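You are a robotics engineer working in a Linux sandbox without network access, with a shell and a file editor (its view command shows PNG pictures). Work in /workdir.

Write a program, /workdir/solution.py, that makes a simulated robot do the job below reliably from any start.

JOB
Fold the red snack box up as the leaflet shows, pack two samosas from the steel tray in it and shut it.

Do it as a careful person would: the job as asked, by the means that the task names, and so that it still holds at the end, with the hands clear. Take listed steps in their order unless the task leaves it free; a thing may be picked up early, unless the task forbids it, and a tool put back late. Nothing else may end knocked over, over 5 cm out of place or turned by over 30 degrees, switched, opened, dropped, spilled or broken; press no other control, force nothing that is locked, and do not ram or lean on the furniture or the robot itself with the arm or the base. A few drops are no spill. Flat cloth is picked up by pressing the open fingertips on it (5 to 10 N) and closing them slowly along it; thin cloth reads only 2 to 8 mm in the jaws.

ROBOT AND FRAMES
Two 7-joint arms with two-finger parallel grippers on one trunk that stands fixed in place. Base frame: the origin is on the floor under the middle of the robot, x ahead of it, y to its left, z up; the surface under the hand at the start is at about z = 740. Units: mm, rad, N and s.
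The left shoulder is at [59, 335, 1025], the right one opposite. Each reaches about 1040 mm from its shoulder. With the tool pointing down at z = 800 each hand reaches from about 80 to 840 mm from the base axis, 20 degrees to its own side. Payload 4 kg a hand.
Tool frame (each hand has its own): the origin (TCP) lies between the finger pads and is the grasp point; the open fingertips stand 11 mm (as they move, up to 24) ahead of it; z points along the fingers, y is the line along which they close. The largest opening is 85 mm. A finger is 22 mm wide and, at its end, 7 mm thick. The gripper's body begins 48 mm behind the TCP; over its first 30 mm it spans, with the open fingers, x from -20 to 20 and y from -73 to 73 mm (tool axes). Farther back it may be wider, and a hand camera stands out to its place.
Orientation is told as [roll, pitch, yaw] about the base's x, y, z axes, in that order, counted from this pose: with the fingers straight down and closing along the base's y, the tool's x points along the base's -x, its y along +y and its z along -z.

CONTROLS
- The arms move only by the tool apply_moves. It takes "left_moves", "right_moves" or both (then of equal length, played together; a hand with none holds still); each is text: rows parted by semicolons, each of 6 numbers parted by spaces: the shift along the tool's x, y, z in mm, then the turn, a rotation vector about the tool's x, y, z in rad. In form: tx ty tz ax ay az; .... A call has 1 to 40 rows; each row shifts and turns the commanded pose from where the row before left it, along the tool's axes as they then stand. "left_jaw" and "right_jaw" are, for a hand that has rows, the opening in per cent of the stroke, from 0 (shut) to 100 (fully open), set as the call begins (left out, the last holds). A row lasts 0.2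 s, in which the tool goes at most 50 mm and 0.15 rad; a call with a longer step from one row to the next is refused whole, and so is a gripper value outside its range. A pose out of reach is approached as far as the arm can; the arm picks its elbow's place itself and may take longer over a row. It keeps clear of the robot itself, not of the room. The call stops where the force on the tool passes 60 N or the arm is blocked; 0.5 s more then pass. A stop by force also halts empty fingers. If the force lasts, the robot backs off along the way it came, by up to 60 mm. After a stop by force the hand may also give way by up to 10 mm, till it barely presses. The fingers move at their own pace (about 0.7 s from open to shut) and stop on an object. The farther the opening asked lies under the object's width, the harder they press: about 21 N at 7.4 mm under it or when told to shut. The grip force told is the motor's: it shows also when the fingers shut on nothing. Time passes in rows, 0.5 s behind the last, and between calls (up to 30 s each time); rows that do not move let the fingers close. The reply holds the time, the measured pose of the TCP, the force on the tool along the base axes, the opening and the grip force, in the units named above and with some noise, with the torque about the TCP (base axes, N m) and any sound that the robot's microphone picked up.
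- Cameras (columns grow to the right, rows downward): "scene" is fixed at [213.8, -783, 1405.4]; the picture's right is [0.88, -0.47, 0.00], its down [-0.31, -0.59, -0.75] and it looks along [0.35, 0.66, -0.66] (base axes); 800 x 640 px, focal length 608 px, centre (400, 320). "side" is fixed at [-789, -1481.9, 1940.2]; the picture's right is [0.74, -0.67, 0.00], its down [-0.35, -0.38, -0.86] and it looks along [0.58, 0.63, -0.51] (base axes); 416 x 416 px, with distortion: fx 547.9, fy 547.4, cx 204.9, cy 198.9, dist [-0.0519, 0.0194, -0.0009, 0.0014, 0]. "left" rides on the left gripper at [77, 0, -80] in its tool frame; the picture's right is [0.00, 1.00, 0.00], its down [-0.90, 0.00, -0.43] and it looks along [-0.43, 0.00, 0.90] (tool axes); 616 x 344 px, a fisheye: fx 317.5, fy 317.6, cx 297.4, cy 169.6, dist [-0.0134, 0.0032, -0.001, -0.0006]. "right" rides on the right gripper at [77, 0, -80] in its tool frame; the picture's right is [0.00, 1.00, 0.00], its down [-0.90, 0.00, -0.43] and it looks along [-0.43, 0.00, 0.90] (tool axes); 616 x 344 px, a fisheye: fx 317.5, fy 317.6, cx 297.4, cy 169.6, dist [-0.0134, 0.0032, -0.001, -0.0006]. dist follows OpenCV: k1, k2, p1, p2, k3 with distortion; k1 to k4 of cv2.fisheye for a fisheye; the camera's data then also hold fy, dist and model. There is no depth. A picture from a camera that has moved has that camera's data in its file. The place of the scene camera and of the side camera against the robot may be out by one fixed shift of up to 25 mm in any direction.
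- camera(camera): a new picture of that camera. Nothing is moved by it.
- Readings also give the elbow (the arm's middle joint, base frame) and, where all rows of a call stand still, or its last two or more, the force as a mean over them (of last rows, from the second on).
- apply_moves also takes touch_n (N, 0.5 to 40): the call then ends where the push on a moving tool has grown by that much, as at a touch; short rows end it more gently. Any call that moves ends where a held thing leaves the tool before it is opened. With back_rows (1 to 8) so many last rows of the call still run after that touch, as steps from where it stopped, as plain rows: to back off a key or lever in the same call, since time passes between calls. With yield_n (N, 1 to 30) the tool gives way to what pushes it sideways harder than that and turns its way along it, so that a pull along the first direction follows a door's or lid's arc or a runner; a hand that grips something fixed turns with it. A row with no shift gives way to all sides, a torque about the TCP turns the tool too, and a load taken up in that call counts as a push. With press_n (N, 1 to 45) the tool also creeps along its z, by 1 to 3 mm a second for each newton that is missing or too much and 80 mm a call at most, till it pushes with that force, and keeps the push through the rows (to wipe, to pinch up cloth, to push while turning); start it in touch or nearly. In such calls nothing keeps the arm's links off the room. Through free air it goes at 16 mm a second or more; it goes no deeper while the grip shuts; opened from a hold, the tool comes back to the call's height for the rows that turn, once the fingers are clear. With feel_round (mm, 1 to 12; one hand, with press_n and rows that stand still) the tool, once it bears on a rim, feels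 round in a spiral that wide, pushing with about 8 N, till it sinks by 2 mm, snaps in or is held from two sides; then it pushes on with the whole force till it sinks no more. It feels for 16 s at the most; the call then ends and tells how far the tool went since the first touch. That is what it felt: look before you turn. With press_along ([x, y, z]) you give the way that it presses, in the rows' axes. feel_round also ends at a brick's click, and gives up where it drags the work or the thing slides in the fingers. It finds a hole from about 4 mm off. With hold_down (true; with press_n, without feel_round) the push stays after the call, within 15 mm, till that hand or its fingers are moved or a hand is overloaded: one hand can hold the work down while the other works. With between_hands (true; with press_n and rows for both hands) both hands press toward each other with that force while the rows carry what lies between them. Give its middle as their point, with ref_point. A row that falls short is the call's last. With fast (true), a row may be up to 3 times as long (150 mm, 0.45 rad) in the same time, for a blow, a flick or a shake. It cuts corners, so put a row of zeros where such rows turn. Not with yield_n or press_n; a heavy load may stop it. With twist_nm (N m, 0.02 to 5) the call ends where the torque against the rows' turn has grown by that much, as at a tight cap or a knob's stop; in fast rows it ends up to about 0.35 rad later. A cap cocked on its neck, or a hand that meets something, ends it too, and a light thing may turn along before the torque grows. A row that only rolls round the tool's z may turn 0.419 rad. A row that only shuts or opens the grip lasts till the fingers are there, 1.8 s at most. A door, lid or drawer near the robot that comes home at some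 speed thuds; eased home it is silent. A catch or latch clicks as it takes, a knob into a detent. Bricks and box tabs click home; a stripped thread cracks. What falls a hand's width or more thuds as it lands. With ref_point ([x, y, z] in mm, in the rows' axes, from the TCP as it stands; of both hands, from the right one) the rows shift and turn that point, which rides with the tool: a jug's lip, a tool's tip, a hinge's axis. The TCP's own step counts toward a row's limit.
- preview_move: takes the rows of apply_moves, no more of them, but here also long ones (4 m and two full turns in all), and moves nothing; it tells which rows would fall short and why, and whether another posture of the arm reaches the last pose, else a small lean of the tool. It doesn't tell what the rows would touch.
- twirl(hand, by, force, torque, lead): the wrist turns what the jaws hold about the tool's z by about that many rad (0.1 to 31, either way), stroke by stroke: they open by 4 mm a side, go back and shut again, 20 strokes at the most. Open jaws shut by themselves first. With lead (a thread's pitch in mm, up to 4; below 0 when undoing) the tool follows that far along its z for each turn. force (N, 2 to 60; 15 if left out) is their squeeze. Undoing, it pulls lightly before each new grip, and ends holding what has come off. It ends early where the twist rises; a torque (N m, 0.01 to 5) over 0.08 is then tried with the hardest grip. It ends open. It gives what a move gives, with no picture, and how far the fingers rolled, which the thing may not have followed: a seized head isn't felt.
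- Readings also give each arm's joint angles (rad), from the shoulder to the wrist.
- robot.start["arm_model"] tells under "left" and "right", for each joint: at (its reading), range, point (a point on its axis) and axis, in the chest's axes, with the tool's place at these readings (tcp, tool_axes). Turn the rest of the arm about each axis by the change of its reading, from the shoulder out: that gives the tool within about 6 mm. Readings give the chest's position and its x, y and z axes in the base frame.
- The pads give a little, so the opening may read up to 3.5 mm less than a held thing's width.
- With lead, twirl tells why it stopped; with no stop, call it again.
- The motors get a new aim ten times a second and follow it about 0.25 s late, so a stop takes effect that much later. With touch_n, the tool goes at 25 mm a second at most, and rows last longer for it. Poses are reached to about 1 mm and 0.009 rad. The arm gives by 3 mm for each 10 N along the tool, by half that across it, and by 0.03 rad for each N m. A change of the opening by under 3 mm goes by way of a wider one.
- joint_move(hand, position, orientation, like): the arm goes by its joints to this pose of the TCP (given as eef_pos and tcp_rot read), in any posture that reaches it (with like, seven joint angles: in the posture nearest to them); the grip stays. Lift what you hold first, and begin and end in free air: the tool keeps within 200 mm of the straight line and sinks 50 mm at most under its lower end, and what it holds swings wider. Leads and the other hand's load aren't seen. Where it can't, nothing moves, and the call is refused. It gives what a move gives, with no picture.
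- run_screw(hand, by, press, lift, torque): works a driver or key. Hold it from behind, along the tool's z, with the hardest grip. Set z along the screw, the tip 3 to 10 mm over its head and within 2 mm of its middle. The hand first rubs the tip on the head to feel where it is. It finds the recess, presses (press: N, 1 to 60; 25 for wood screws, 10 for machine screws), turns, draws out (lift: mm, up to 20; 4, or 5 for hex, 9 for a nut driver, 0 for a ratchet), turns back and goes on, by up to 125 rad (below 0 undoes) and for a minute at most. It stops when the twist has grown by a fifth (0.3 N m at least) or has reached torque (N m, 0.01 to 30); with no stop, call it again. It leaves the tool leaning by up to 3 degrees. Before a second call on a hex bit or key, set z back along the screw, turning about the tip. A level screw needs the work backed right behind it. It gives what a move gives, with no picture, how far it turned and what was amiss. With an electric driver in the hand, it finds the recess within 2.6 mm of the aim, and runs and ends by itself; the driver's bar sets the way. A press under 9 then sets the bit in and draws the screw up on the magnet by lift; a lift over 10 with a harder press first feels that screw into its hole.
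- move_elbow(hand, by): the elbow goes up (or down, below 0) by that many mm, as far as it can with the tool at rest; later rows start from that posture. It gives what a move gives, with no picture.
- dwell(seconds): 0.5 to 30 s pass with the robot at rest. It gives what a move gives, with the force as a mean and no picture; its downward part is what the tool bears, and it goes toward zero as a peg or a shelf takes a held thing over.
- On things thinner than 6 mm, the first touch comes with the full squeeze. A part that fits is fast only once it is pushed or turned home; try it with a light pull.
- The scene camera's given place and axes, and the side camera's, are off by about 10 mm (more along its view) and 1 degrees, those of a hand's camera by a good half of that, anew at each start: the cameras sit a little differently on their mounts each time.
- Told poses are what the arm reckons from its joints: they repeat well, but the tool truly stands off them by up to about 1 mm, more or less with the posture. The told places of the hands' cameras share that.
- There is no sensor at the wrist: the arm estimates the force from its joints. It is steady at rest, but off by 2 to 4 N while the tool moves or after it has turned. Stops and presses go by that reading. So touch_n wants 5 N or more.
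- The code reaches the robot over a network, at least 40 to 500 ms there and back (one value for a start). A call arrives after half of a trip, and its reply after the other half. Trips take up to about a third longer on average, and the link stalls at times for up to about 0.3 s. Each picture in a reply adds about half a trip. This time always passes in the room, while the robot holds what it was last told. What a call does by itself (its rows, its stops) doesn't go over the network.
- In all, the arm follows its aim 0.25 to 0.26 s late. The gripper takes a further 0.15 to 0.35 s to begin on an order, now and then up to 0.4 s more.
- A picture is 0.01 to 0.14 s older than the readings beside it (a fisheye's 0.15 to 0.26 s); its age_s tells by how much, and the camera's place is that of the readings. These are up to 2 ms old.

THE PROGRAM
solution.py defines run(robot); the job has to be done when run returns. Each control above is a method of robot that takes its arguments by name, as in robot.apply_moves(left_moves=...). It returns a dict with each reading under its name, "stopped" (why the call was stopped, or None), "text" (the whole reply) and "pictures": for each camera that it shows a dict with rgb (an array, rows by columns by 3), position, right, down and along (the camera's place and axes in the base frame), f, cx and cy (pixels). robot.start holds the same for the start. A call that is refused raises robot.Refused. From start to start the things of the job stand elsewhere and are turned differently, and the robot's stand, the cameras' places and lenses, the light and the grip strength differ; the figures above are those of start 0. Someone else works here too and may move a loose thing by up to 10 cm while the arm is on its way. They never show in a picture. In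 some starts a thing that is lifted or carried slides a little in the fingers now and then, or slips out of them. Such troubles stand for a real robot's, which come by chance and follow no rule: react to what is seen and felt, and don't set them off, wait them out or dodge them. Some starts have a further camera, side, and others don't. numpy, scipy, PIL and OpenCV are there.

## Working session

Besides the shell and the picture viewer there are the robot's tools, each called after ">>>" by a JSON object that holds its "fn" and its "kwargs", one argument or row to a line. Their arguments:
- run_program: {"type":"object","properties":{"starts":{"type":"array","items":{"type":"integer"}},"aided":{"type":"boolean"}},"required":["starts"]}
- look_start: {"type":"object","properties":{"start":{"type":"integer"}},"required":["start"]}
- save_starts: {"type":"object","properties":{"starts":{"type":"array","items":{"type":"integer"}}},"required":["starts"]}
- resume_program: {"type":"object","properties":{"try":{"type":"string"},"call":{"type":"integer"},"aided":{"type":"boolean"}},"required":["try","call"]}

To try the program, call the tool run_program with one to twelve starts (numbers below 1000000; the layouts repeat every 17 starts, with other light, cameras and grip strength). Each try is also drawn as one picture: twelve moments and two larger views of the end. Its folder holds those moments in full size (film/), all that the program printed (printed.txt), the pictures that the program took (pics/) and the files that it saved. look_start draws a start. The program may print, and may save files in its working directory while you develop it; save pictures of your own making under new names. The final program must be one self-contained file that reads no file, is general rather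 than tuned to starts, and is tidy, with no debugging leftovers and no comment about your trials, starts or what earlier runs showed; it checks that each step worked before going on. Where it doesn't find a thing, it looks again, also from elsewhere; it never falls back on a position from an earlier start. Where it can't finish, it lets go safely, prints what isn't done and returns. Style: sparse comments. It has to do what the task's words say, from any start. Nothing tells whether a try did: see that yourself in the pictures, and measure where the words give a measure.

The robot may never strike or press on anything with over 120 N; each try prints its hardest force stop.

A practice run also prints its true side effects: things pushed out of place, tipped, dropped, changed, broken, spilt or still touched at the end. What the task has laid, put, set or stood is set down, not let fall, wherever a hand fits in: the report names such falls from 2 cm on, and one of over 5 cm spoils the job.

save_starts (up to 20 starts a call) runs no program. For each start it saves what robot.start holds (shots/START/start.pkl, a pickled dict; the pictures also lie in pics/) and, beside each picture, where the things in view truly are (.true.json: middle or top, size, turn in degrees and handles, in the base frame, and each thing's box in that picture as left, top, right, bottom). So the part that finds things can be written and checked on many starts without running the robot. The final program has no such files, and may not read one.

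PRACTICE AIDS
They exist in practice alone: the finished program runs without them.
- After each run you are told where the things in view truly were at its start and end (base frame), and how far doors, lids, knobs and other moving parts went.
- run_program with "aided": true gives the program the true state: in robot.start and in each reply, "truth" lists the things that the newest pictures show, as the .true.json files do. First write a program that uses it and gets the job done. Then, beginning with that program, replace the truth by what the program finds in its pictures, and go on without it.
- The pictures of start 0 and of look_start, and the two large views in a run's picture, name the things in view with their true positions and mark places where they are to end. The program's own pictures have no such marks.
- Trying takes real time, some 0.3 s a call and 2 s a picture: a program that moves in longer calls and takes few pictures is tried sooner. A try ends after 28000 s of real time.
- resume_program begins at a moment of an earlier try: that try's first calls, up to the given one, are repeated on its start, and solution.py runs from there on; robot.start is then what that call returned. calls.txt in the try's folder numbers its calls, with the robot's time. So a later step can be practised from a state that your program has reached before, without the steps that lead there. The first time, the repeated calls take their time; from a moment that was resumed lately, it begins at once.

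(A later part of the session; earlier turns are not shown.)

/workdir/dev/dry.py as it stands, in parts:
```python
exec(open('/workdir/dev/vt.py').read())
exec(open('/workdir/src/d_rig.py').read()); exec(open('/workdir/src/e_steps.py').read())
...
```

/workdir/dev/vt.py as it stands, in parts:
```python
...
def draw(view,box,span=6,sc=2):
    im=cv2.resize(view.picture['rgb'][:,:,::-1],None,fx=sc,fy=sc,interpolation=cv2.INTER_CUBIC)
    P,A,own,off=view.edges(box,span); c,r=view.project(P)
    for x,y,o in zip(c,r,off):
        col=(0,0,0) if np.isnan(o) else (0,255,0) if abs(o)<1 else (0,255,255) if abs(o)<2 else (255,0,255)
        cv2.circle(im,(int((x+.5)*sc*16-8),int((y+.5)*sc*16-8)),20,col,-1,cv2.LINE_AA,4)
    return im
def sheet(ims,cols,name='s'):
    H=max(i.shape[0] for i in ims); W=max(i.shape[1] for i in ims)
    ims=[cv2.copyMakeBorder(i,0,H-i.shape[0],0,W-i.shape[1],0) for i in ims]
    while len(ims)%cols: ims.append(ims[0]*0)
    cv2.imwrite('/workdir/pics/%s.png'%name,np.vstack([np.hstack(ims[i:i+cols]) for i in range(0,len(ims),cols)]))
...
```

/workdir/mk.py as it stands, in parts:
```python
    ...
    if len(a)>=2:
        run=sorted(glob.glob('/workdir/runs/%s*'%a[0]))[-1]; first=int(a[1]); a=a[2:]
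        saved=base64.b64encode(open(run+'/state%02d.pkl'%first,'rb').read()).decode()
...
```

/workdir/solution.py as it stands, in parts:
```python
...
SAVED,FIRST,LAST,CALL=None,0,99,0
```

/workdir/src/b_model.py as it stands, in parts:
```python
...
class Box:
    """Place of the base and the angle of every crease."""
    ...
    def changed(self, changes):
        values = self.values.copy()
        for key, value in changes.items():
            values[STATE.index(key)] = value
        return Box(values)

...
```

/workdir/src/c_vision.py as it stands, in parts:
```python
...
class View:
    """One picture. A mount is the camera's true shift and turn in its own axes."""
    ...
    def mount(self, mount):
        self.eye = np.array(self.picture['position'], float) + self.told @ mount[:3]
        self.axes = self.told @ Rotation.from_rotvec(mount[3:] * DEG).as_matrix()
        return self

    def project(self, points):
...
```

```bash
cd /workdir && cat dev/vt.py
cat > dev/lk.py <<'E'
# usage: lk.py RUN CALL [truth]  -> pics/s.png with the fitted (or true) model drawn
import sys,glob,pickle
exec(open('/workdir/dev/vt.py').read())
def load(run,n):
    d=pickle.load(open(sorted(glob.glob('/workdir/runs/%s*'%run))[-1]+'/look%03d.pkl'%int(n),'rb'))
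    d['V']=[View(c,p,r).mount(d['mounts'][c]) for c,p,r in d['views'] if c in d['mounts']]
    d['B']=Box(d['box']); d['T']=None
    if d['pose'] is not None: d['T']=d['B'].changed(dict(d['truth'],x=d['pose'][0],y=d['pose'][1],turn=d['pose'][2])) if 0 else d['B'].changed({**d['truth'],'x':d['pose'][0],'y':d['pose'][1],'turn':d['pose'][2]})
    return d
if __name__=='__main__':
    d=load(*sys.argv[1:3]); b=d['T'] if len(sys.argv)>3 else d['B']
    ims=[]
    for v in d['V']:
        im=draw(v,b)
        if v.camera=='scene':
            c,r=v.project(b.origin[None]+(0,0,50)); s=im.shape[1]/800; c,r=int(np.clip(c[0],154,646)*s),int(np.clip(r[0],120,520)*s)
            im=cv2.resize(im[r-int(110*s):r+int(110*s),c-int(154*s):c+int(154*s)],(616,440))
        ims.append(im)
    sheet(ims,2)
E
python3 dev/lk.py 056 227 t
```

```text
import sys,pickle,time,json,glob
src=''.join(open(f).read() for f in sorted(glob.glob('/workdir/src/[abc]_*.py')))
exec(src)
np.set_printoptions(precision=2,suppress=True,linewidth=200)
TN={'left side':('side',1),'right side':('side',-1),'left front ear':('ear',1,1),'right front ear':('ear',-1,1),'left back ear':('ear',1,-1),'right back ear':('ear',-1,-1),'front wall':'front','wall top':'top','inner wall':'inner','back wall':'back','lid':'lid','left lid wing':('wing',1),'right lid wing':('wing',-1),'lid flap':'flap'}
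def flat(x,y,t): return Box(np.r_[x,y,t,np.zeros(14)])
def draw(view,box,span=6,sc=2):
    im=cv2.resize(view.picture['rgb'][:,:,::-1],None,fx=sc,fy=sc,interpolation=cv2.INTER_CUBIC)
    P,A,own,off=view.edges(box,span); c,r=view.project(P)
    for x,y,o in zip(c,r,off):
        col=(0,0,0) if np.isnan(o) else (0,255,0) if abs(o)<1 else (0,255,255) if abs(o)<2 else (255,0,255)
        cv2.circle(im,(int((x+.5)*sc*16-8),int((y+.5)*sc*16-8)),20,col,-1,cv2.LINE_AA,4)
    return im
def sheet(ims,cols,name='s'):
    H=max(i.shape[0] for i in ims); W=max(i.shape[1] for i in ims)
    ims=[cv2.copyMakeBorder(i,0,H-i.shape[0],0,W-i.shape[1],0) for i in ims]
    while len(ims)%cols: ims.append(ims[0]*0)
    cv2.imwrite('/workdir/pics/%s.png'%name,np.vstack([np.hstack(ims[i:i+cols]) for i in range(0,len(ims),cols)]))
POSES=np.load('/workdir/dev/poses.npy')
Z={c:np.zeros(6) for c in ('left','right','scene','side')}
def edge_res(pairs,minn=6):
    acc={}
    for v,box in pairs:
        P,A,own,off=v.edges(box,4)
        for p,a,k,o in zip(P,A,own,off):
            if np.isnan(o): continue
            nm=NAMES[k]; R,t=box.frames[nm]; q=(p-t)@R; pn=PANELS[nm]; e=np.argmax(pn.out@q[:2]-pn.reach)
            n=R[:,:2]@pn.out[e]; c=n@normed(a)
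            if c>0.5: acc.setdefault((nm,int(e),'g' if q[2]>0 else 'r'),[]).append((o*np.linalg.norm(a)/c,*q[:2]))
    for k in sorted(acc,key=str):
        a=np.array(acc[k])
        if len(a)>=minn: print(k,len(a),'%.1f (%.1f)'%(np.median(a[:,0]),a[:,0].std()),a[:,1:].mean(0).round(),end=' | ')
    print()
```

View /workdir/pics/s.png

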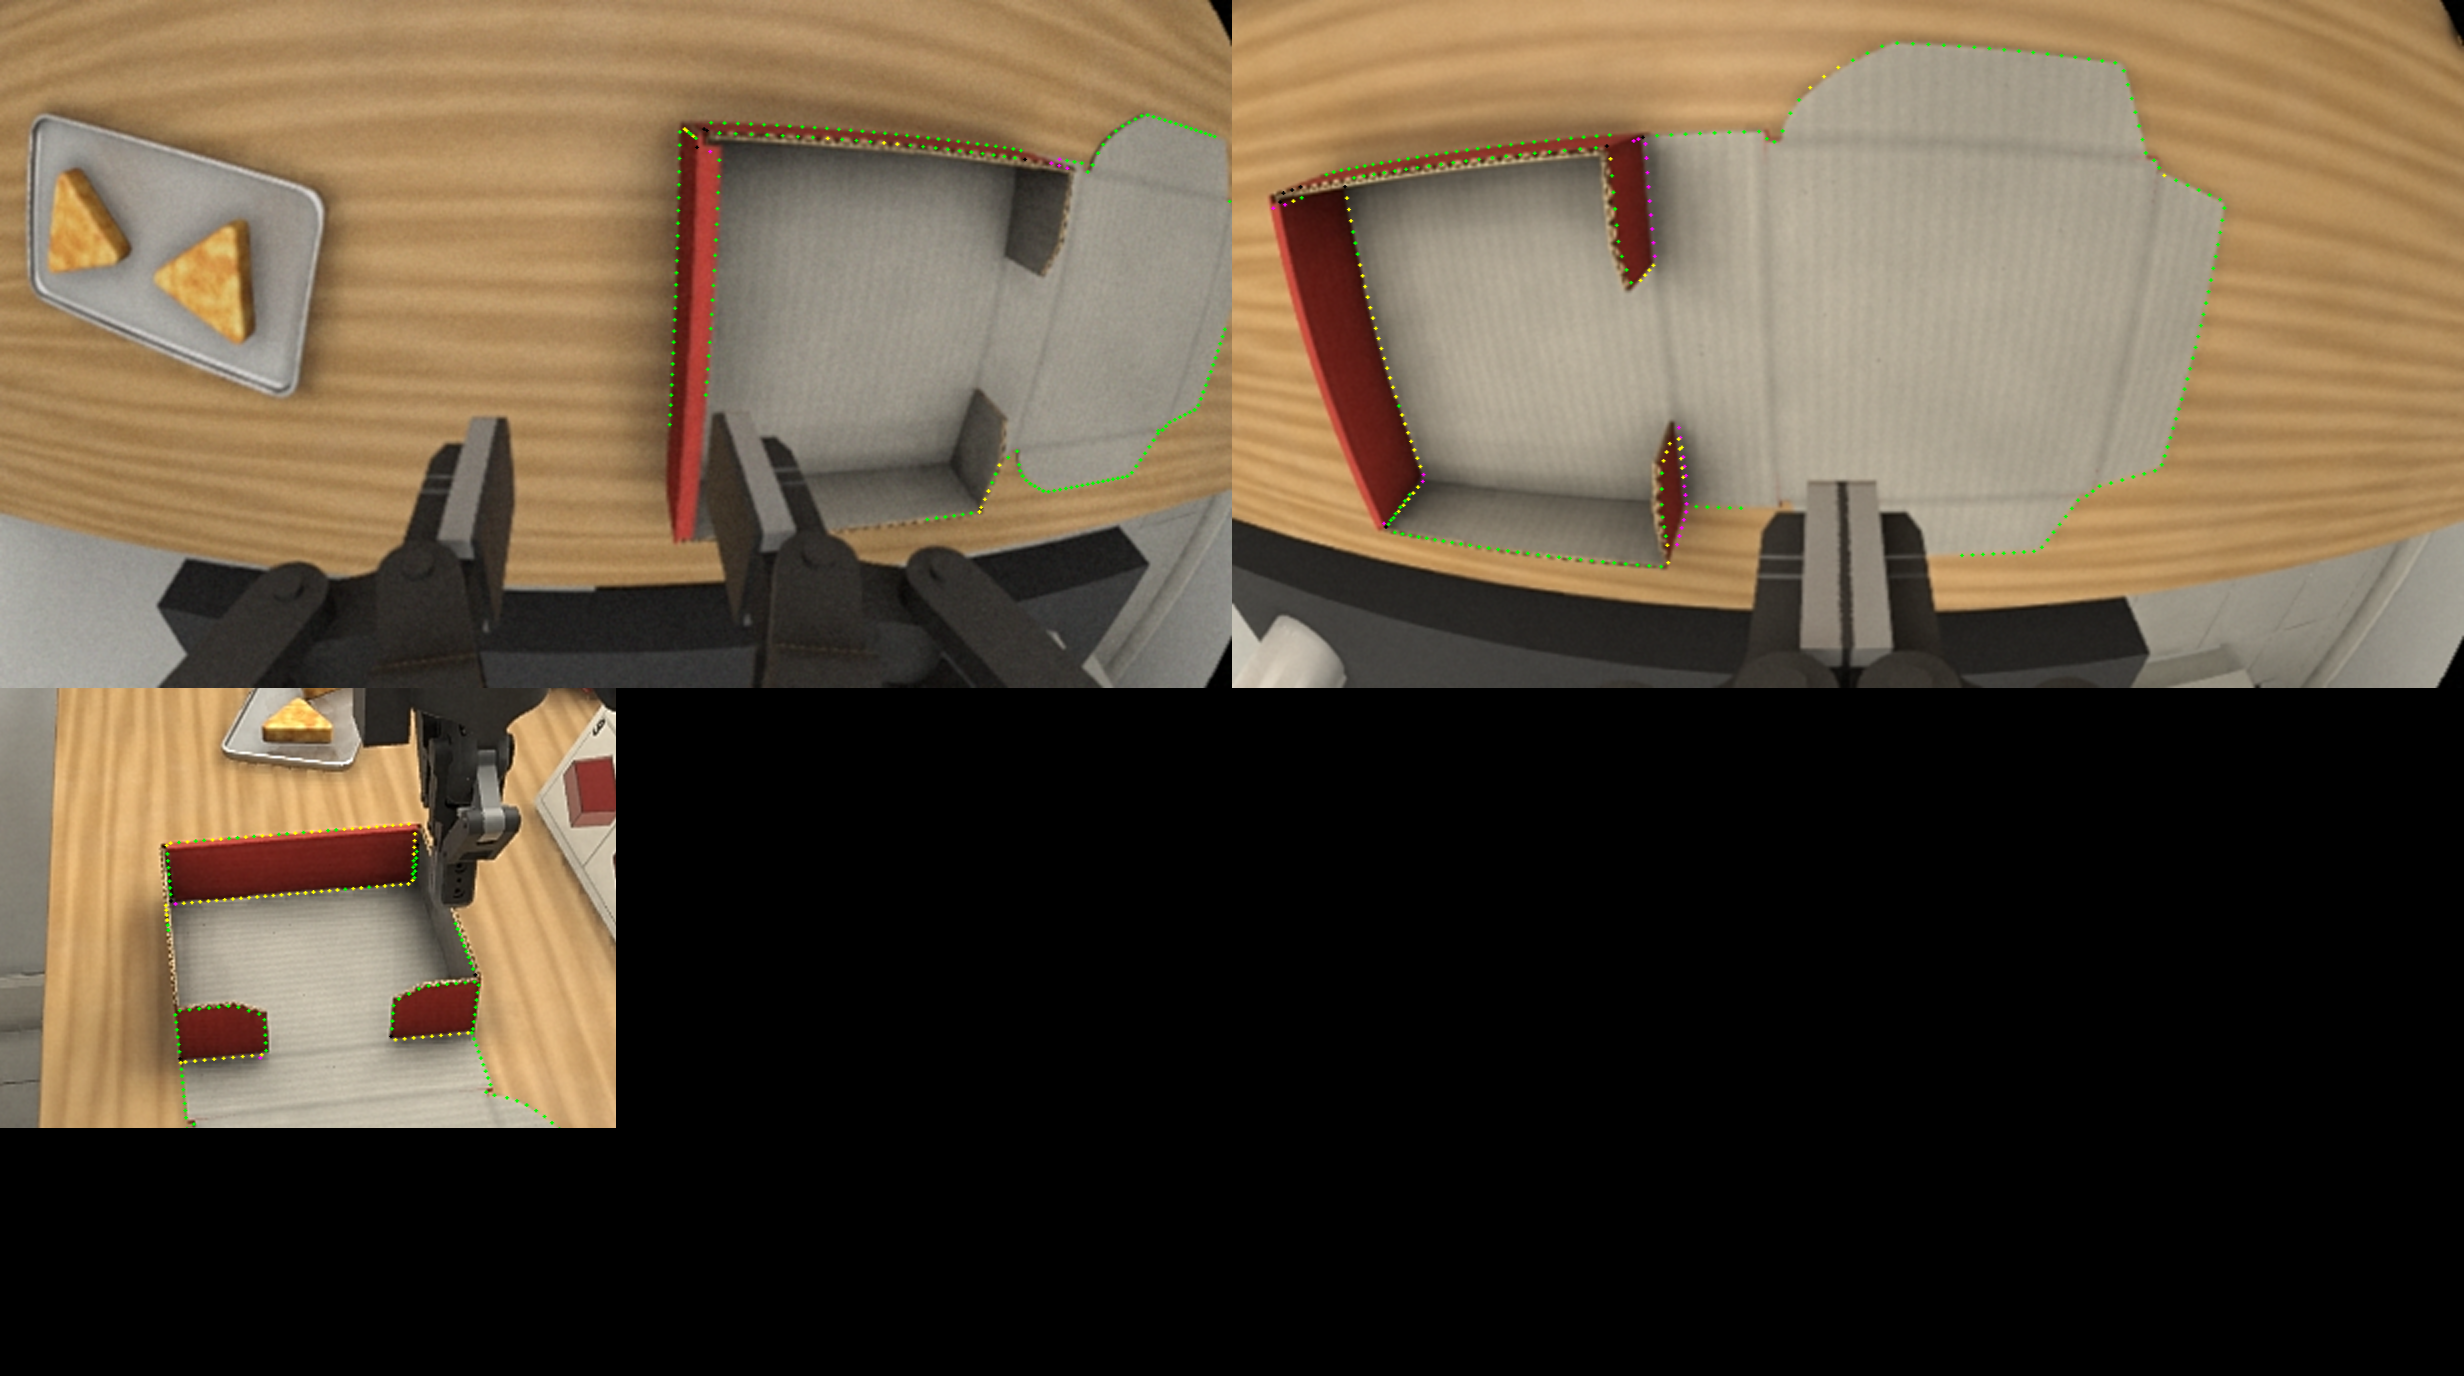

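```bash
cd /workdir/runs/056_start14 && sed -n '/^PLACE/,/^STEP 1 /p' log.txt | cut -c1-170; python3 - <<'E'
import pickle,numpy as np
np.set_printoptions(precision=1,suppress=True)
for n in (32,38,50,56,68): print(n,pickle.load(open('look%03d.pkl'%n,'rb'))['pose'])
E
```

```text
PLACE [442.2 -46.2  -4.1]
  #33 slide_blank:1051 l[ -1. 115. 149.] F[-2.  1. -1.] o0  box[-1.   0.5 -0.1] 
  #34 slide_blank:1051 r[  -1. -220.  149.] F[ 4. -2.  1.] o0  box[-1.2  0.6 -0.1] 
  #35 look:631 r[  -0. -220.  149.] F[ 3. -2.  1.] o0  box[-1.2  0.6 -0.1] 
LOOK #38  err[ 1.1 -0.4  0.1]  sup 0.98/483
  #39 slide_blank:1055 l[  0. 115.  17.] F[-1.  0.  0.] o0  box[-0.9  0.3 -0.1] 
  #40 slide_blank:1056 l[  1. 116.   3.] F[ 0. -0.  2.] o0  box[-0.9  0.3 -0.1] 
  #41 slide_blank:1055 r[   0. -221.   16.] F[ 4. -1. -0.] o0  box[-1.1  0.4 -0.1] 
  #42 slide_blank:1056 r[   0. -221.    3.] F[-2.  1.  4.] o0  box[-1.1  0.4 -0.1] 
  #43 slide_blank:1058 l[ 37. 110.   3.] F[-6.  2.  9.] o0  box[ 6.8  0.6 -1.3] 
  #44 slide_blank:1059 l[ 40. 113. 128.] F[-0.  1. -1.] o0  box[ 7.3  0.7 -1.1] 
  #45 home:598 l[ 49. 129. 176.] F[ 0. -0. -0.] o0  box[-22.9  -0.5   4.9] 
  #46 home:598 r[  48. -170.  175.] F[-1.  0.  1.] o0  box[-22.9  -0.5   4.9] 
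  #47 look:631 r[  48. -170.  176.] F[-2.  0.  1.] o0  box[-22.9  -0.5   4.9] 
LOOK #50  err[ 0.9 -0.3 -0. ]  sup 0.98/686
  #51 slide_blank:1051 l[ -0. 115. 151.] F[ 0. -1.  1.] o0  box[-0.8  0.5 -0.1] 
  #52 slide_blank:1051 r[   0. -220.  151.] F[ 2. -0.  3.] o0  box[-0.9  0.5  0.1] 
  #53 look:631 r[   0. -220.  150.] F[2. 0. 2.] o0  box[-0.9  0.5  0.1] 
LOOK #56  err[ 0.9 -0.4 -0.1]  sup 0.98/484
  #57 slide_blank:1055 l[ -1. 114.  16.] F[-0.  1.  0.] o0  box[-0.8  0.4 -0.1] 
  #58 slide_blank:1056 l[ -0. 114.   3.] F[-1. -1.  1.] o0  box[-0.8  0.4 -0.1] 
  #59 slide_blank:1055 r[   0. -219.   16.] F[ 0. -2.  1.] o0  box[-0.5  0.4  0.1] 
  #60 slide_blank:1056 r[   1. -219.    2.] F[-0.  2.  2.] o0  box[-0.5  0.4  0.1] 
  #61 slide_blank:1058 l[ 30. 112.   2.] F[-7.  0. 10.] o0  box[ 1.2  0.5 -0.4] 
  #62 slide_blank:1059 l[ 32. 113. 128.] F[ 0. -1. -1.] o0  box[ 1.2  0.5 -0.4] 
  #63 home:598 l[ 50. 129. 176.] F[ 1. -2.  0.] o0  box[-20.9  -0.2   4.5] 
  #64 home:598 r[  49. -170.  176.] F[-1.  2.  1.] o0  box[-20.9  -0.2   4.5] 
  #65 look:631 r[  49. -171.  176.] F[-1.  1.  1.] o0  box[-20.9  -0.2   4.5] 
LOOK #68  err[ 0.7 -0.5  0.1]  sup 0.98/677
  #69 home:598 l[ 50. 131. 176.] F[ 2.  0. -0.] o0  box[-0.7  0.5 -0.1] 
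  #70 home:598 r[  50. -169.  176.] F[-1.  0.  0.] o0  box[-0.7  0.5 -0.1] 
STEP 0 call 70 fold_side (-1,) t=121 J [  2.  37. -49.  88.  30.  68. -56.] [  8.  23. -10.  99.   5.  59. -19.]
  #71 hold:609 l[30. 44. 90.] F[ 0. -1. -1.] o0  box[-0.7  0.5 -0.1] 
  #72 hold:610 l[30. 45. 15.] F[ 1. -1.  0.] o0  box[-0.7  0.5 -0.1] 
  #73 hold:611 l[30. 45.  5.] F[0. 1. 1.] o0  box[-0.7  0.5 -0.1] 
  #74 hold:617 l[30. 45.  3.] F[ 6.  1. 42.] o0  box[-0.7  0.5 -0.1] 
  #75 fold_side:675 r[-108.    5.   92.] F[-1.  1.  2.] o85  box[-0.7  0.5 -0.1] 
  #76 look:631 r[-108.    5.   92.] F[-1.  0.  2.] o85  box[-0.7  0.5 -0.1] 
LOOK #79  err[ 0.1 -0.6  0.2]  sup 0.97/428
  #80 fold_side:679 r[-107.    5.   10.] F[-0.  3.  3.] o85  box[-0.1  0.4 -0.2] 
  #81 fold_side:680 r[-102.    5.    1.] F[-22.   5.   4.] o86  box[ 0.3  0.4 -0. ] 
  #82 fold_side:681 r[-88.   4.  34.] F[-17.   2.   5.] o86 Sn=43 box[ 0.9 -0.   0.3] 
  #83 fold_side:682 r[-108.    4.   28.] F[-0.  1.  1.] o85 Sn=17 box[ 0.9 -0.   0.3] 
  #84 fold_side:685 r[-109.  -30.    6.] F[-2.  5.  1.] o85  box[ 0.9 -0.   0.3] 
  #85 fold_side:687 r[-24. -30.  29.] F[-9.  3. 10.] o86 Ebn=-7 Sn=139 Efn=-7 box[ 0.9 -0.   0.3] 
  #86 fold_side:689 r[-23. -30.  28.] F[-8.  2.  9.] o86 Ebn=-13 Sn=141 Efn=-13 box[ 0.9 -0.   0.3] 
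  #87 fold_side:690 r[-65. -31.  41.] F[-2.  0.  2.] o85 Ebn=-1 Sn=82 Efn=-1 box[ 0.9 -0.   0.3] 
  #88 fold_side:691 r[-66. -50. 111.] F[-2.  2. -0.] o85  box[ 0.9 -0.   0.3] 
  #89 home:598 r[  50. -171.  189.] F[-2.  2.  1.] o85  box[ 0.9 -0.   0.3] 
  #90 look:631 r[  50. -171.  189.] F[-2.  2.  0.] o85  box[ 0.9 -0.   0.3] 
LOOK #93 * err[ 0.1 -0.5  0.1] Sn=82 sup 0.96/543
STEP 1 call 93 fold_side (1,) t=161 J [ -6.  55. -43. 113.  33.   9. -51.] [  7.  23. -12.  99.   5.  59. -20.]
32 [411.  -45.7   1.9]
38 [411.  -45.7   1.9]
50 [419.4 -45.1   0.8]
56 [419.3 -45.    0.9]
68 [421.4 -44.9   0.4]
```

```bash
cd /workdir/runs/056_start14 && sed -n '/^STEP 6 /,/^STEP 7 /p;/^STEP 11 /,/^STEP 12 /p;/^STEP 13 /,$p' log.txt | grep -v '^SAM\|^LOOK\|look:\|^END' | sed 's/box\[[^]]*\]//' | cut -c1-150
```

```text
STEP 6 call 180 fold_front () t=318 J [  4.  36. -45.  88.  27.  68. -54.] [-13.  49. -32. 121. -36.  12.  28.]
  #181 fold_front:734 l[ -0. 209. 100.] F[-1. -2.  1.] o0   
  #186 fold_front:738 l[  0. 210.   9.] F[0. 0. 0.] o0   
  #187 fold_front:740 l[  0. 201.  -0.] F[-4.  9.  4.] o0   
  #188 fold_front:741 l[ -0. 179.  46.] F[-2.  7.  4.] o0 F=4 I=15 T=34  
  #189 fold_front:742 l[  0. 179.  46.] F[-2.  7.  4.] o0 T=36  
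  #190 fold_front:743 l[  0. 196.  10.] F[-0.  8.  2.] o0 F=-0 I=3 T=15  
  #191 fold_front:746 l[ 0. 81. 86.] F[-2.  2.  2.] o0 Sf=77 Eff=86 F=78 I=12 Sn=78 T=35 Efn=87  
  #192 fold_front:752 l[ 1. 61. 55.] F[-3. -1. 27.] o0 Sf=81 Eff=103 F=92 I=58 Sn=81 Efn=103  
  #193 fold_front:753 l[ 1. 62. 50.] F[-1. -1. 17.] o0 Sf=84 Eff=100 F=91 I=70 Sn=84 T=36 Efn=100  
  #194 fold_front:754 l[  0. 168. 127.] F[ 0. -0.  1.] o0 Sf=81 Eff=80 F=52 I=37 Sn=82 T=22 Efn=82  
  #195 home:598 l[ 50. 131. 178.] F[-0. -1. -0.] o0   
STEP 7 call 199 lock_front () t=361 J [  3.  36. -46.  87.  28.  68. -55.] [-13.  49. -32. 121. -36.  12.  28.]
STEP 11 call 334 pinch_wing (-1,) t=628 J [ 33.  47. -12. 101. -22.  19. -20.] [-20.  27. -57.  78.  22.  87. -34.]
  #335 pinch_wing:879 r[-134. -148.  318.] F[ 1.  1. -1.] o42   
  #336 pinch_wing:880 r[-135. -133.  179.] F[0. 0. 1.] o42   
  #337 pinch_wing:881 r[ -85. -133.  178.] F[-15.   1.  -0.] o42 B=44 Lid=40 Tk=-2 Wn=121  
  #338 pinch_wing:882 r[ -83. -139.  176.] F[-10.   0.  -1.] o9 B=45 Lid=39 Tk=-4 Wn=161  
  #339 pinch_wing:883 r[ -81. -139.  176.] F[-7. -1. -1.] o9   
  #340 pinch_wing:884 r[ -82. -134.  179.] F[-2.  1. -1.] o42 B=47 Lid=38 Tk=-1 Wn=123  
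  #341 pinch_wing:885 r[-135. -149.  318.] F[-0. -0. -3.] o42 B=46 Wn=92  
  #342 home:598 r[  49. -171.  319.] F[ 1. -0. -3.] o42   
STEP 12 call 346 pinch_wing (1,) t=651 J [ 32.  47. -12. 100. -22.  19. -20.] [-20.  26. -56.  78.  21.  87. -33.]
STEP 13 call 358 roll_flap () t=672 J [ 32.  47. -12. 101. -22.  19. -20.] [-19.  27. -55.  77.  22.  87. -32.]
  #359 let_go:622 l[ -2. -53.  65.] F[-0.  1.  0.] o0   
  #360 hold:609 l[ 0.  5. 90.] F[-1. -1.  0.] o0   
  #361 hold:610 l[-0.  5. 16.] F[ 1. -1.  0.] o0   
  #362 hold:611 l[0. 5. 5.] F[ 0. -1. -1.] o0   
  #363 hold:617 l[1. 5. 3.] F[ 0. -2. 26.] o0   
  #368 roll_flap:899 r[  20. -159.  299.] F[ 0.  1. -3.] o50   
  #369 roll_flap:900 r[  19. -148.  219.] F[-1.  0. -1.] o50   
  #370 roll_flap:901 r[  20. -148.  215.] F[ 1. -0. -1.] o3   
  #371 roll_flap:902 r[  20. -240.  158.] F[ 3.  0. -2.] o3 Lid=28 Tk=93  
  #372 roll_flap:903 r[  20. -240.  159.] F[ 1. -0. -3.] o3   
  #373 roll_flap:904 r[  20. -163.  206.] F[-1. -2. -0.] o3 B=38 Lid=40 Tk=55  
  #374 roll_flap:905 r[  20. -162.  207.] F[ 2. -2. -1.] o42 B=37 Tk=52  
  #375 roll_flap:906 r[  19. -107.  268.] F[ 3. -2. -2.] o42   
  #376 home:598 r[  50. -169.  317.] F[ 0. -1. -2.] o42   
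  #377 let_go:622 l[ 2.  4. 79.] F[-1. -0.  1.] o0   
  #378 home:598 l[ 50. 130. 176.] F[-1.  1.  0.] o0   
STEP 14 call 382 pack_samosas () t=712 J [ 31.  29.   1.  89.  -0.  63. -32.] [-10.  21. -37.  79.  13.  84. -25.]
  #383 look_in_box:1092 l[-30.  30. 159.] F[-2.  2.  0.] o85   
  #384 samosas_seen:1076 l[-30.  30. 159.] F[-2.  2.  1.] o85   
  #386 find_loose_samosa:1098 l[ -0. 300. 218.] F[-1.  0.  1.] o85   
  #387 samosas_seen:1076 l[ -0. 300. 218.] F[-1. -0.  1.] o85   
  #389 carry_samosa:1121 l[ 67. 423. 105.] F[-0.  1.  0.] o76   
  #390 samosas_seen:1076 l[ 67. 423. 106.] F[-1.  1. -0.] o76   
  #392 carry_samosa:1130 l[ 68. 424.  56.] F[-1.  1.  0.] o76   
  #393 carry_samosa:1131 l[ 68. 425.  12.] F[ 1. -1.  2.] o76   
  #394 carry_samosa:1134 l[ 68. 425.   6.] F[ 0. -1.  0.] o56   
  #395 carry_samosa:1141 l[ 69. 425.  77.] F[ 1. -0. -1.] o56   
  #396 carry_samosa:1143 l[38. -5. 76.] F[ 1. -1.  1.] o56   
  #397 carry_samosa:1144 l[37. -4. 30.] F[ 0. -1.  2.] o56   
  #398 carry_samosa:1145 l[38. -5. 12.] F[1. 1. 0.] o56   
  #399 carry_samosa:1148 l[38. -5. 15.] F[ 1. -0. -1.] o68   
  #400 carry_samosa:1149 l[38. -4. 95.] F[-0.  1.  0.] o68   
  #401 look_in_box:1092 l[-31.  30. 158.] F[0. 0. 0.] o85   
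  #402 samosas_seen:1076 l[-31.  30. 158.] F[0. 0. 0.] o85   
  #404 find_loose_samosa:1098 l[  1. 300. 219.] F[-0. -1. -1.] o85   
  #405 samosas_seen:1076 l[  0. 299. 219.] F[-0. -1. -1.] o85   
  #407 carry_samosa:1121 l[ 38. 336. 106.] F[ 1.  2. -2.] o76   
  #408 samosas_seen:1076 l[ 38. 336. 106.] F[ 1.  2. -1.] o76   
  #410 carry_samosa:1130 l[ 39. 335.  56.] F[ 0.  0. -0.] o76   
  #411 carry_samosa:1131 l[ 38. 334.  12.] F[0. 0. 0.] o76   
  #412 carry_samosa:1134 l[ 38. 334.   7.] F[ 1.  1. -1.] o57   
  #413 carry_samosa:1141 l[ 38. 334.  77.] F[-0.  1. -2.] o57   
  #414 carry_samosa:1143 l[-40.  -6.  78.] F[ 1.  1. -1.] o57   
  #415 carry_samosa:1144 l[-40.  -6.  33.] F[ 0.  1. -0.] o57   
  #416 carry_samosa:1145 l[-41.  -7.   7.] F[1. 1. 0.] o57   
  #417 carry_samosa:1148 l[-41.  -7.  10.] F[0. 1. 0.] o68   
  #418 carry_samosa:1149 l[-40.  -7.  91.] F[-1.  0.  0.] o68   
  #419 look_in_box:1092 l[-32.  30. 161.] F[ 0. -0.  0.] o85   
  #420 samosas_seen:1076 l[-32.  30. 161.] F[0. 0. 0.] o85   
  #422 home:598 l[ 50. 130. 189.] F[ 0. -1. -2.] o85   
STEP 15 call 426 shut_lid () t=779 J [ 42.  29.  17.  89. -10.  63. -24.] [-10.  21. -37.  79.  13.  84. -25.]
  #427 shut_lid:934 l[ 0. 99. 25.] F[ 1. -2. -1.] o0   
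  #428 shut_lid:935 r[  -0. -197.  114.] F[-0.  2. -3.] o0   
  #429 shut_lid:936 r[ -0. -15.  99.] F[-0. -2.  3.] o0 B=84 Wf=95 Lid=66 Ebn=89  
  #430 shut_lid:938 l[  0. 140.  36.] F[ 1. -2. -1.] o0 Ebf=89  
  #431 shut_lid:939 l[  1. 147. 179.] F[-1. -2. -2.] o33 Sf=90 Sn=90  
  #436 shut_lid:941 l[ -0.  66. 128.] F[ 1.  0. -0.] o33 Lid=68 Tk=56  
  #437 shut_lid:942 r[  -0. -104.   34.] F[-1. -0. -0.] o0 Tk=59  
  #438 shut_lid:943 l[ 1. 62. 69.] F[2. 3. 0.] o34 B=86 Lid=83 Tk=97  
  #439 shut_lid:946 l[-0. 78. 73.] F[ 1.  0. -2.] o62 Lid=84 Tk=91  
  #440 shut_lid:947 l[ 0. 78. 47.] F[-0.  1.  1.] o62 B=87 Lid=93 I=90 T=89 Tk=87  
  #441 shut_lid:948 l[ 0. 78. 46.] F[-0.  0.  1.] o62   
  #442 shut_lid:949 l[-0. 78. 61.] F[ 1.  1. -1.] o62   
  #443 shut_lid:950 r[  -0. -163.   94.] F[ 2.  2. -0.] o0   
  #444 home:598 l[ 49. 129. 183.] F[ 0. -1. -0.] o62   
  #445 home:598 r[  50. -170.  176.] F[-0.  0. -0.] o0   
```

```bash
cd /workdir/runs/055_start9 && tail -42 solution.py | cut -c1-220; cat printed.txt | cut -c1-200 | head -40
```

```text
    for B,Lid in ((B,Lid),(55,32),(70,36),(85,40),(91,47),(91,57)):
        b.mv(Rr,at(B,Lid),step=12); b.log('%d %d'%(B,Lid),Rr,tip)
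    b.cam('scene'); b.log2('down')
    b.shift(L,(0,40,10)); b.dwell(2); b.cam('scene'); b.log2('free')
def tuck(b,B=86):
    o=33; RL=ori(180,0,32); tl=(0,-o/2,tipz(o)); R=ori(90,0,-35); tip=(-11,0,24.2)
    def at(Lid,T,d,gap=0,dv=0): return b.pose((0,*(lid_point(B,Lid,172.6,-1.5-gap,T,d)+(dv,0))),RL,tl)
    b.mv(L,[b.pose((0,160,170),RL,tl),at(64,53,24,25),at(64,53,24),at(67,54,24)],step=15,jaw=o/.85); b.log('on',L,tl)
    b.mv(Rr,[b.pose((0,-30,130),R,tip),b.pose((0,-125,90),R,tip),b.pose((0,-115,40),R,tip),b.pose((0,-95,40),R,tip)],step=20); b.log('back',Rr,tip)
    for Lid,T,d in ((67,75,24),(69,95,23),(74,102,22),(79,100,22),(84,96,22)):
        b.mv(L,at(Lid,T,d,0,-2),step=4); b.log('%d %d r%s'%(Lid,T,b.where(Rr,tip)),L,tl)
    b.cam('scene'); b.log('in',L,tl)
    def top(v,h,o,lean): return b.pose((0,v,h),ori(180,0,lean),(0,o/2,tipz(o)))
    v,h=b.where(L,(0,o/2,tipz(o)))[1:]; h-=1
    b.mv(L,[top(v,h,33+k*7,32-k*6) for k in range(1,5)],jaw=61/.85); b.log('open',L,(0,30.5,tipz(61)))
    for h in (66,58,52,49):
        b.mv(L,top(v+1,h,61,8),step=3); b.log('%d'%h,L,(0,30.5,tipz(61)))
    b.dwell(6); b.log('held',L)
    b.shift(L,(0,0,15),step=3); b.shift(L,(0,100,100)); b.cam('scene'); b.log('off'); b.shift(Rr,(0,-100,100)); b.dwell(20); b.cam('scene','left'); b.log('later')
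DATA=[]
def snap(b,tag,*cams):
    b.dwell(0.5)
    for c in cams:
        p=b.cam(c); DATA.append(dict(tag=tag,cam=c,pic=p,last={k:v for k,v in b.last.items() if k not in('pictures','truth')},truth=b.truth))
def main(robot):
    b=Bot(robot); b.frame(*b.true_frame())
    park={L:(np.array([380,380,1050.]),Rz(180)@R0),Rr:(np.array([380,-480,1050.]),Rz(180)@R0)}
    try:
        for h in (L,Rr): reset(b,h,park[h])
        b.joints(); snap(b,'park','scene')
        b.mv(Rr,[b.pose((0,-20,200),ori(180)),b.pose((0,-20,15),ori(180),(0,0,11))],jaw=100); b.shift(Rr,(0,0,-25),step=3,touch_n=5)
        p,R=b.cmd[Rr]; b.log('touch',Rr,(0,0,11))
        b.mv(Rr,[(p,R)]*3+[(p+(-120,0,0),Rz(-32)@R)],step=8,turn=0.04,press_n=12); snap(b,'dragged','scene'); b.log('dragged',Rr,(0,0,11))
        print(b.true_frame(),b.meas(Rr)[0]-p); b.shift(Rr,(0,0,100)); snap(b,'dragged','scene'); b.frame(*b.true_frame()); print(b.true_frame())
        for h,views in ((Rr,[(50,-80,250,180),(0,-130,250,100),(0,-40,250,265),(0,-100,120,180)]),(L,[(50,0,250,180),(0,-40,250,90),(0,40,250,250),(0,100,120,180)])):
            for u,v,H,psi in views:
                try: b.mv(h,b.pose((u,v,H),ori(psi),(0,0,0)))
                except Short: pass
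                snap(b,'view',h)
            b.joints()
            b.mv(h,park[h])
    finally: pickle.dump(DATA,open('data.pkl','wb'))
  J [-71.8  11.9 -73.6 101.5  11.9  75.3  -4.6] [-72.3  13.3 -57.4  97.2  11.4  75.6  12.8]
#6 touch r p[ -0.2 -20.3   2.8] F[0.1 0.7 0. ] o85.2  | box 0.0 0.0 -0.0 z0 t0
#9 dragged r p[-106.4   22.1   -2. ] F[ 5.4 -1.  12. ] o88.0  | box -86.6 34.9 -4.4 z0 t0
(np.float64(498.0), np.float64(-157.6), np.float64(17.18202487760264)) [-114.5    0.4   -4.8]
(np.float64(498.0), np.float64(-157.6), np.float64(17.18202487760264))
  J [-71.8  11.9 -73.5 101.5  11.8  75.2  -4.5] [-17.7  42.7 -43.8  96.2  34.   56.1 -21.3]
   >> left hand out of reach, approached as far as the arm can: row 9 (row 9: joint 4 at its end (1 is at the shoulder); short by 6.0 mm and 0.14 rad)
#29 ABORT l[ 15.3 -25.4 225.5] F[-0.2 -2.4  4.5] r[-211.3 -271.8  280. ] F[ 1.6  0.8 -0.6]  | box 0.0 0.0 0.0 z0 t0
  J [ 22.6  51.7 -43.   74.8  35.7  66.8 -85.5] [-68.9  13.  -53.6  97.9  11.2  75.4  12.8]
```

```bash
cd /workdir && cat dev/dry.py | head -70; python3 - <<'E'
import pickle
D=pickle.load(open('/workdir/runs/055_start9/data.pkl','rb')); print([(d['tag'],d['cam']) for d in D])
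E
```

```text
exec(open('/workdir/dev/vt.py').read())
exec(open('/workdir/src/d_rig.py').read()); exec(open('/workdir/src/e_steps.py').read())
class Dry(Rig):
    def __init__(s,x,y,t):
        s.box=flat(x,y,t); s.holder=s.held=None; s.clicks=0; s.log=[]; s.tag='home'; s.o={LEFT:85,RIGHT:85}
        s.aim={h:s.viewpoint(h,(50,130 if h==LEFT else -170),200) for h in HANDS}
    def measured(s,h): return s.aim[h]
    def wait(s,t): pass
    def straighten(s,*a): pass
    def look(s,e=None,o=()): s.box=s.box.changed(e or {}); return 0
    def play(s,paths,**o):
        s.clicks=2
        for h,path in paths.items():
            if h+'_jaw' in o: s.o[h]=o[h+'_jaw']*.85
            if 'touch_n' in o: path=[p for p in path if s.box.local(p[0]+24.2*p[1][:,2])[2]>4]
            oth=LEFT if h==RIGHT else RIGHT
            B=hand_spheres(s.aim[oth],s.o[oth]) if s.full else None
            for p in path:
                s.log.append((s.tag,h,room(h,p),gap(hand_spheres(p,s.o[h]),B) if s.full else 0,posture(h,p) if s.full else None,s.box.local(p[0]+24.2*p[1][:,2])))
            s.aim[h]=path[-1]
        return 'touch_n' in o
STEPS=[(fold_side,-1),(fold_side,1),(fold_ear,1,-1),(fold_ear,-1,-1),(fold_ear,1,1),(fold_ear,-1,1),(fold_front,),(lock_front,),(fold_back,),(roll_wing,1),(roll_wing,-1),(pinch_wing,-1),(pinch_wing,1),(roll_flap,),(shut_lid,)]
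def dry(x,y,t,full=True):
    r=Dry(x,y,t); r.full=full
    for f,*a in STEPS:
        r.tag=f.__name__+''.join('+' if k>0 else '-' for k in a); f(r,*a,0)
    return r
def worst(r,n=3):
    W={}
    for tag,h,rm,*_ in r.log: W[tag+h[0].upper()]=min(W.get(tag+h[0].upper(),999),rm)
    return ' '.join('%s %d'%(k,v) for k,v in sorted(W.items(),key=lambda k:k[1])[:n] if v<0)
[('park', 'scene'), ('dragged', 'scene'), ('dragged', 'scene'), ('view', 'right'), ('view', 'right'), ('view', 'right'), ('view', 'right'), ('view', 'left'), ('view', 'left'), ('view', 'left'), ('view', 'left')]
```

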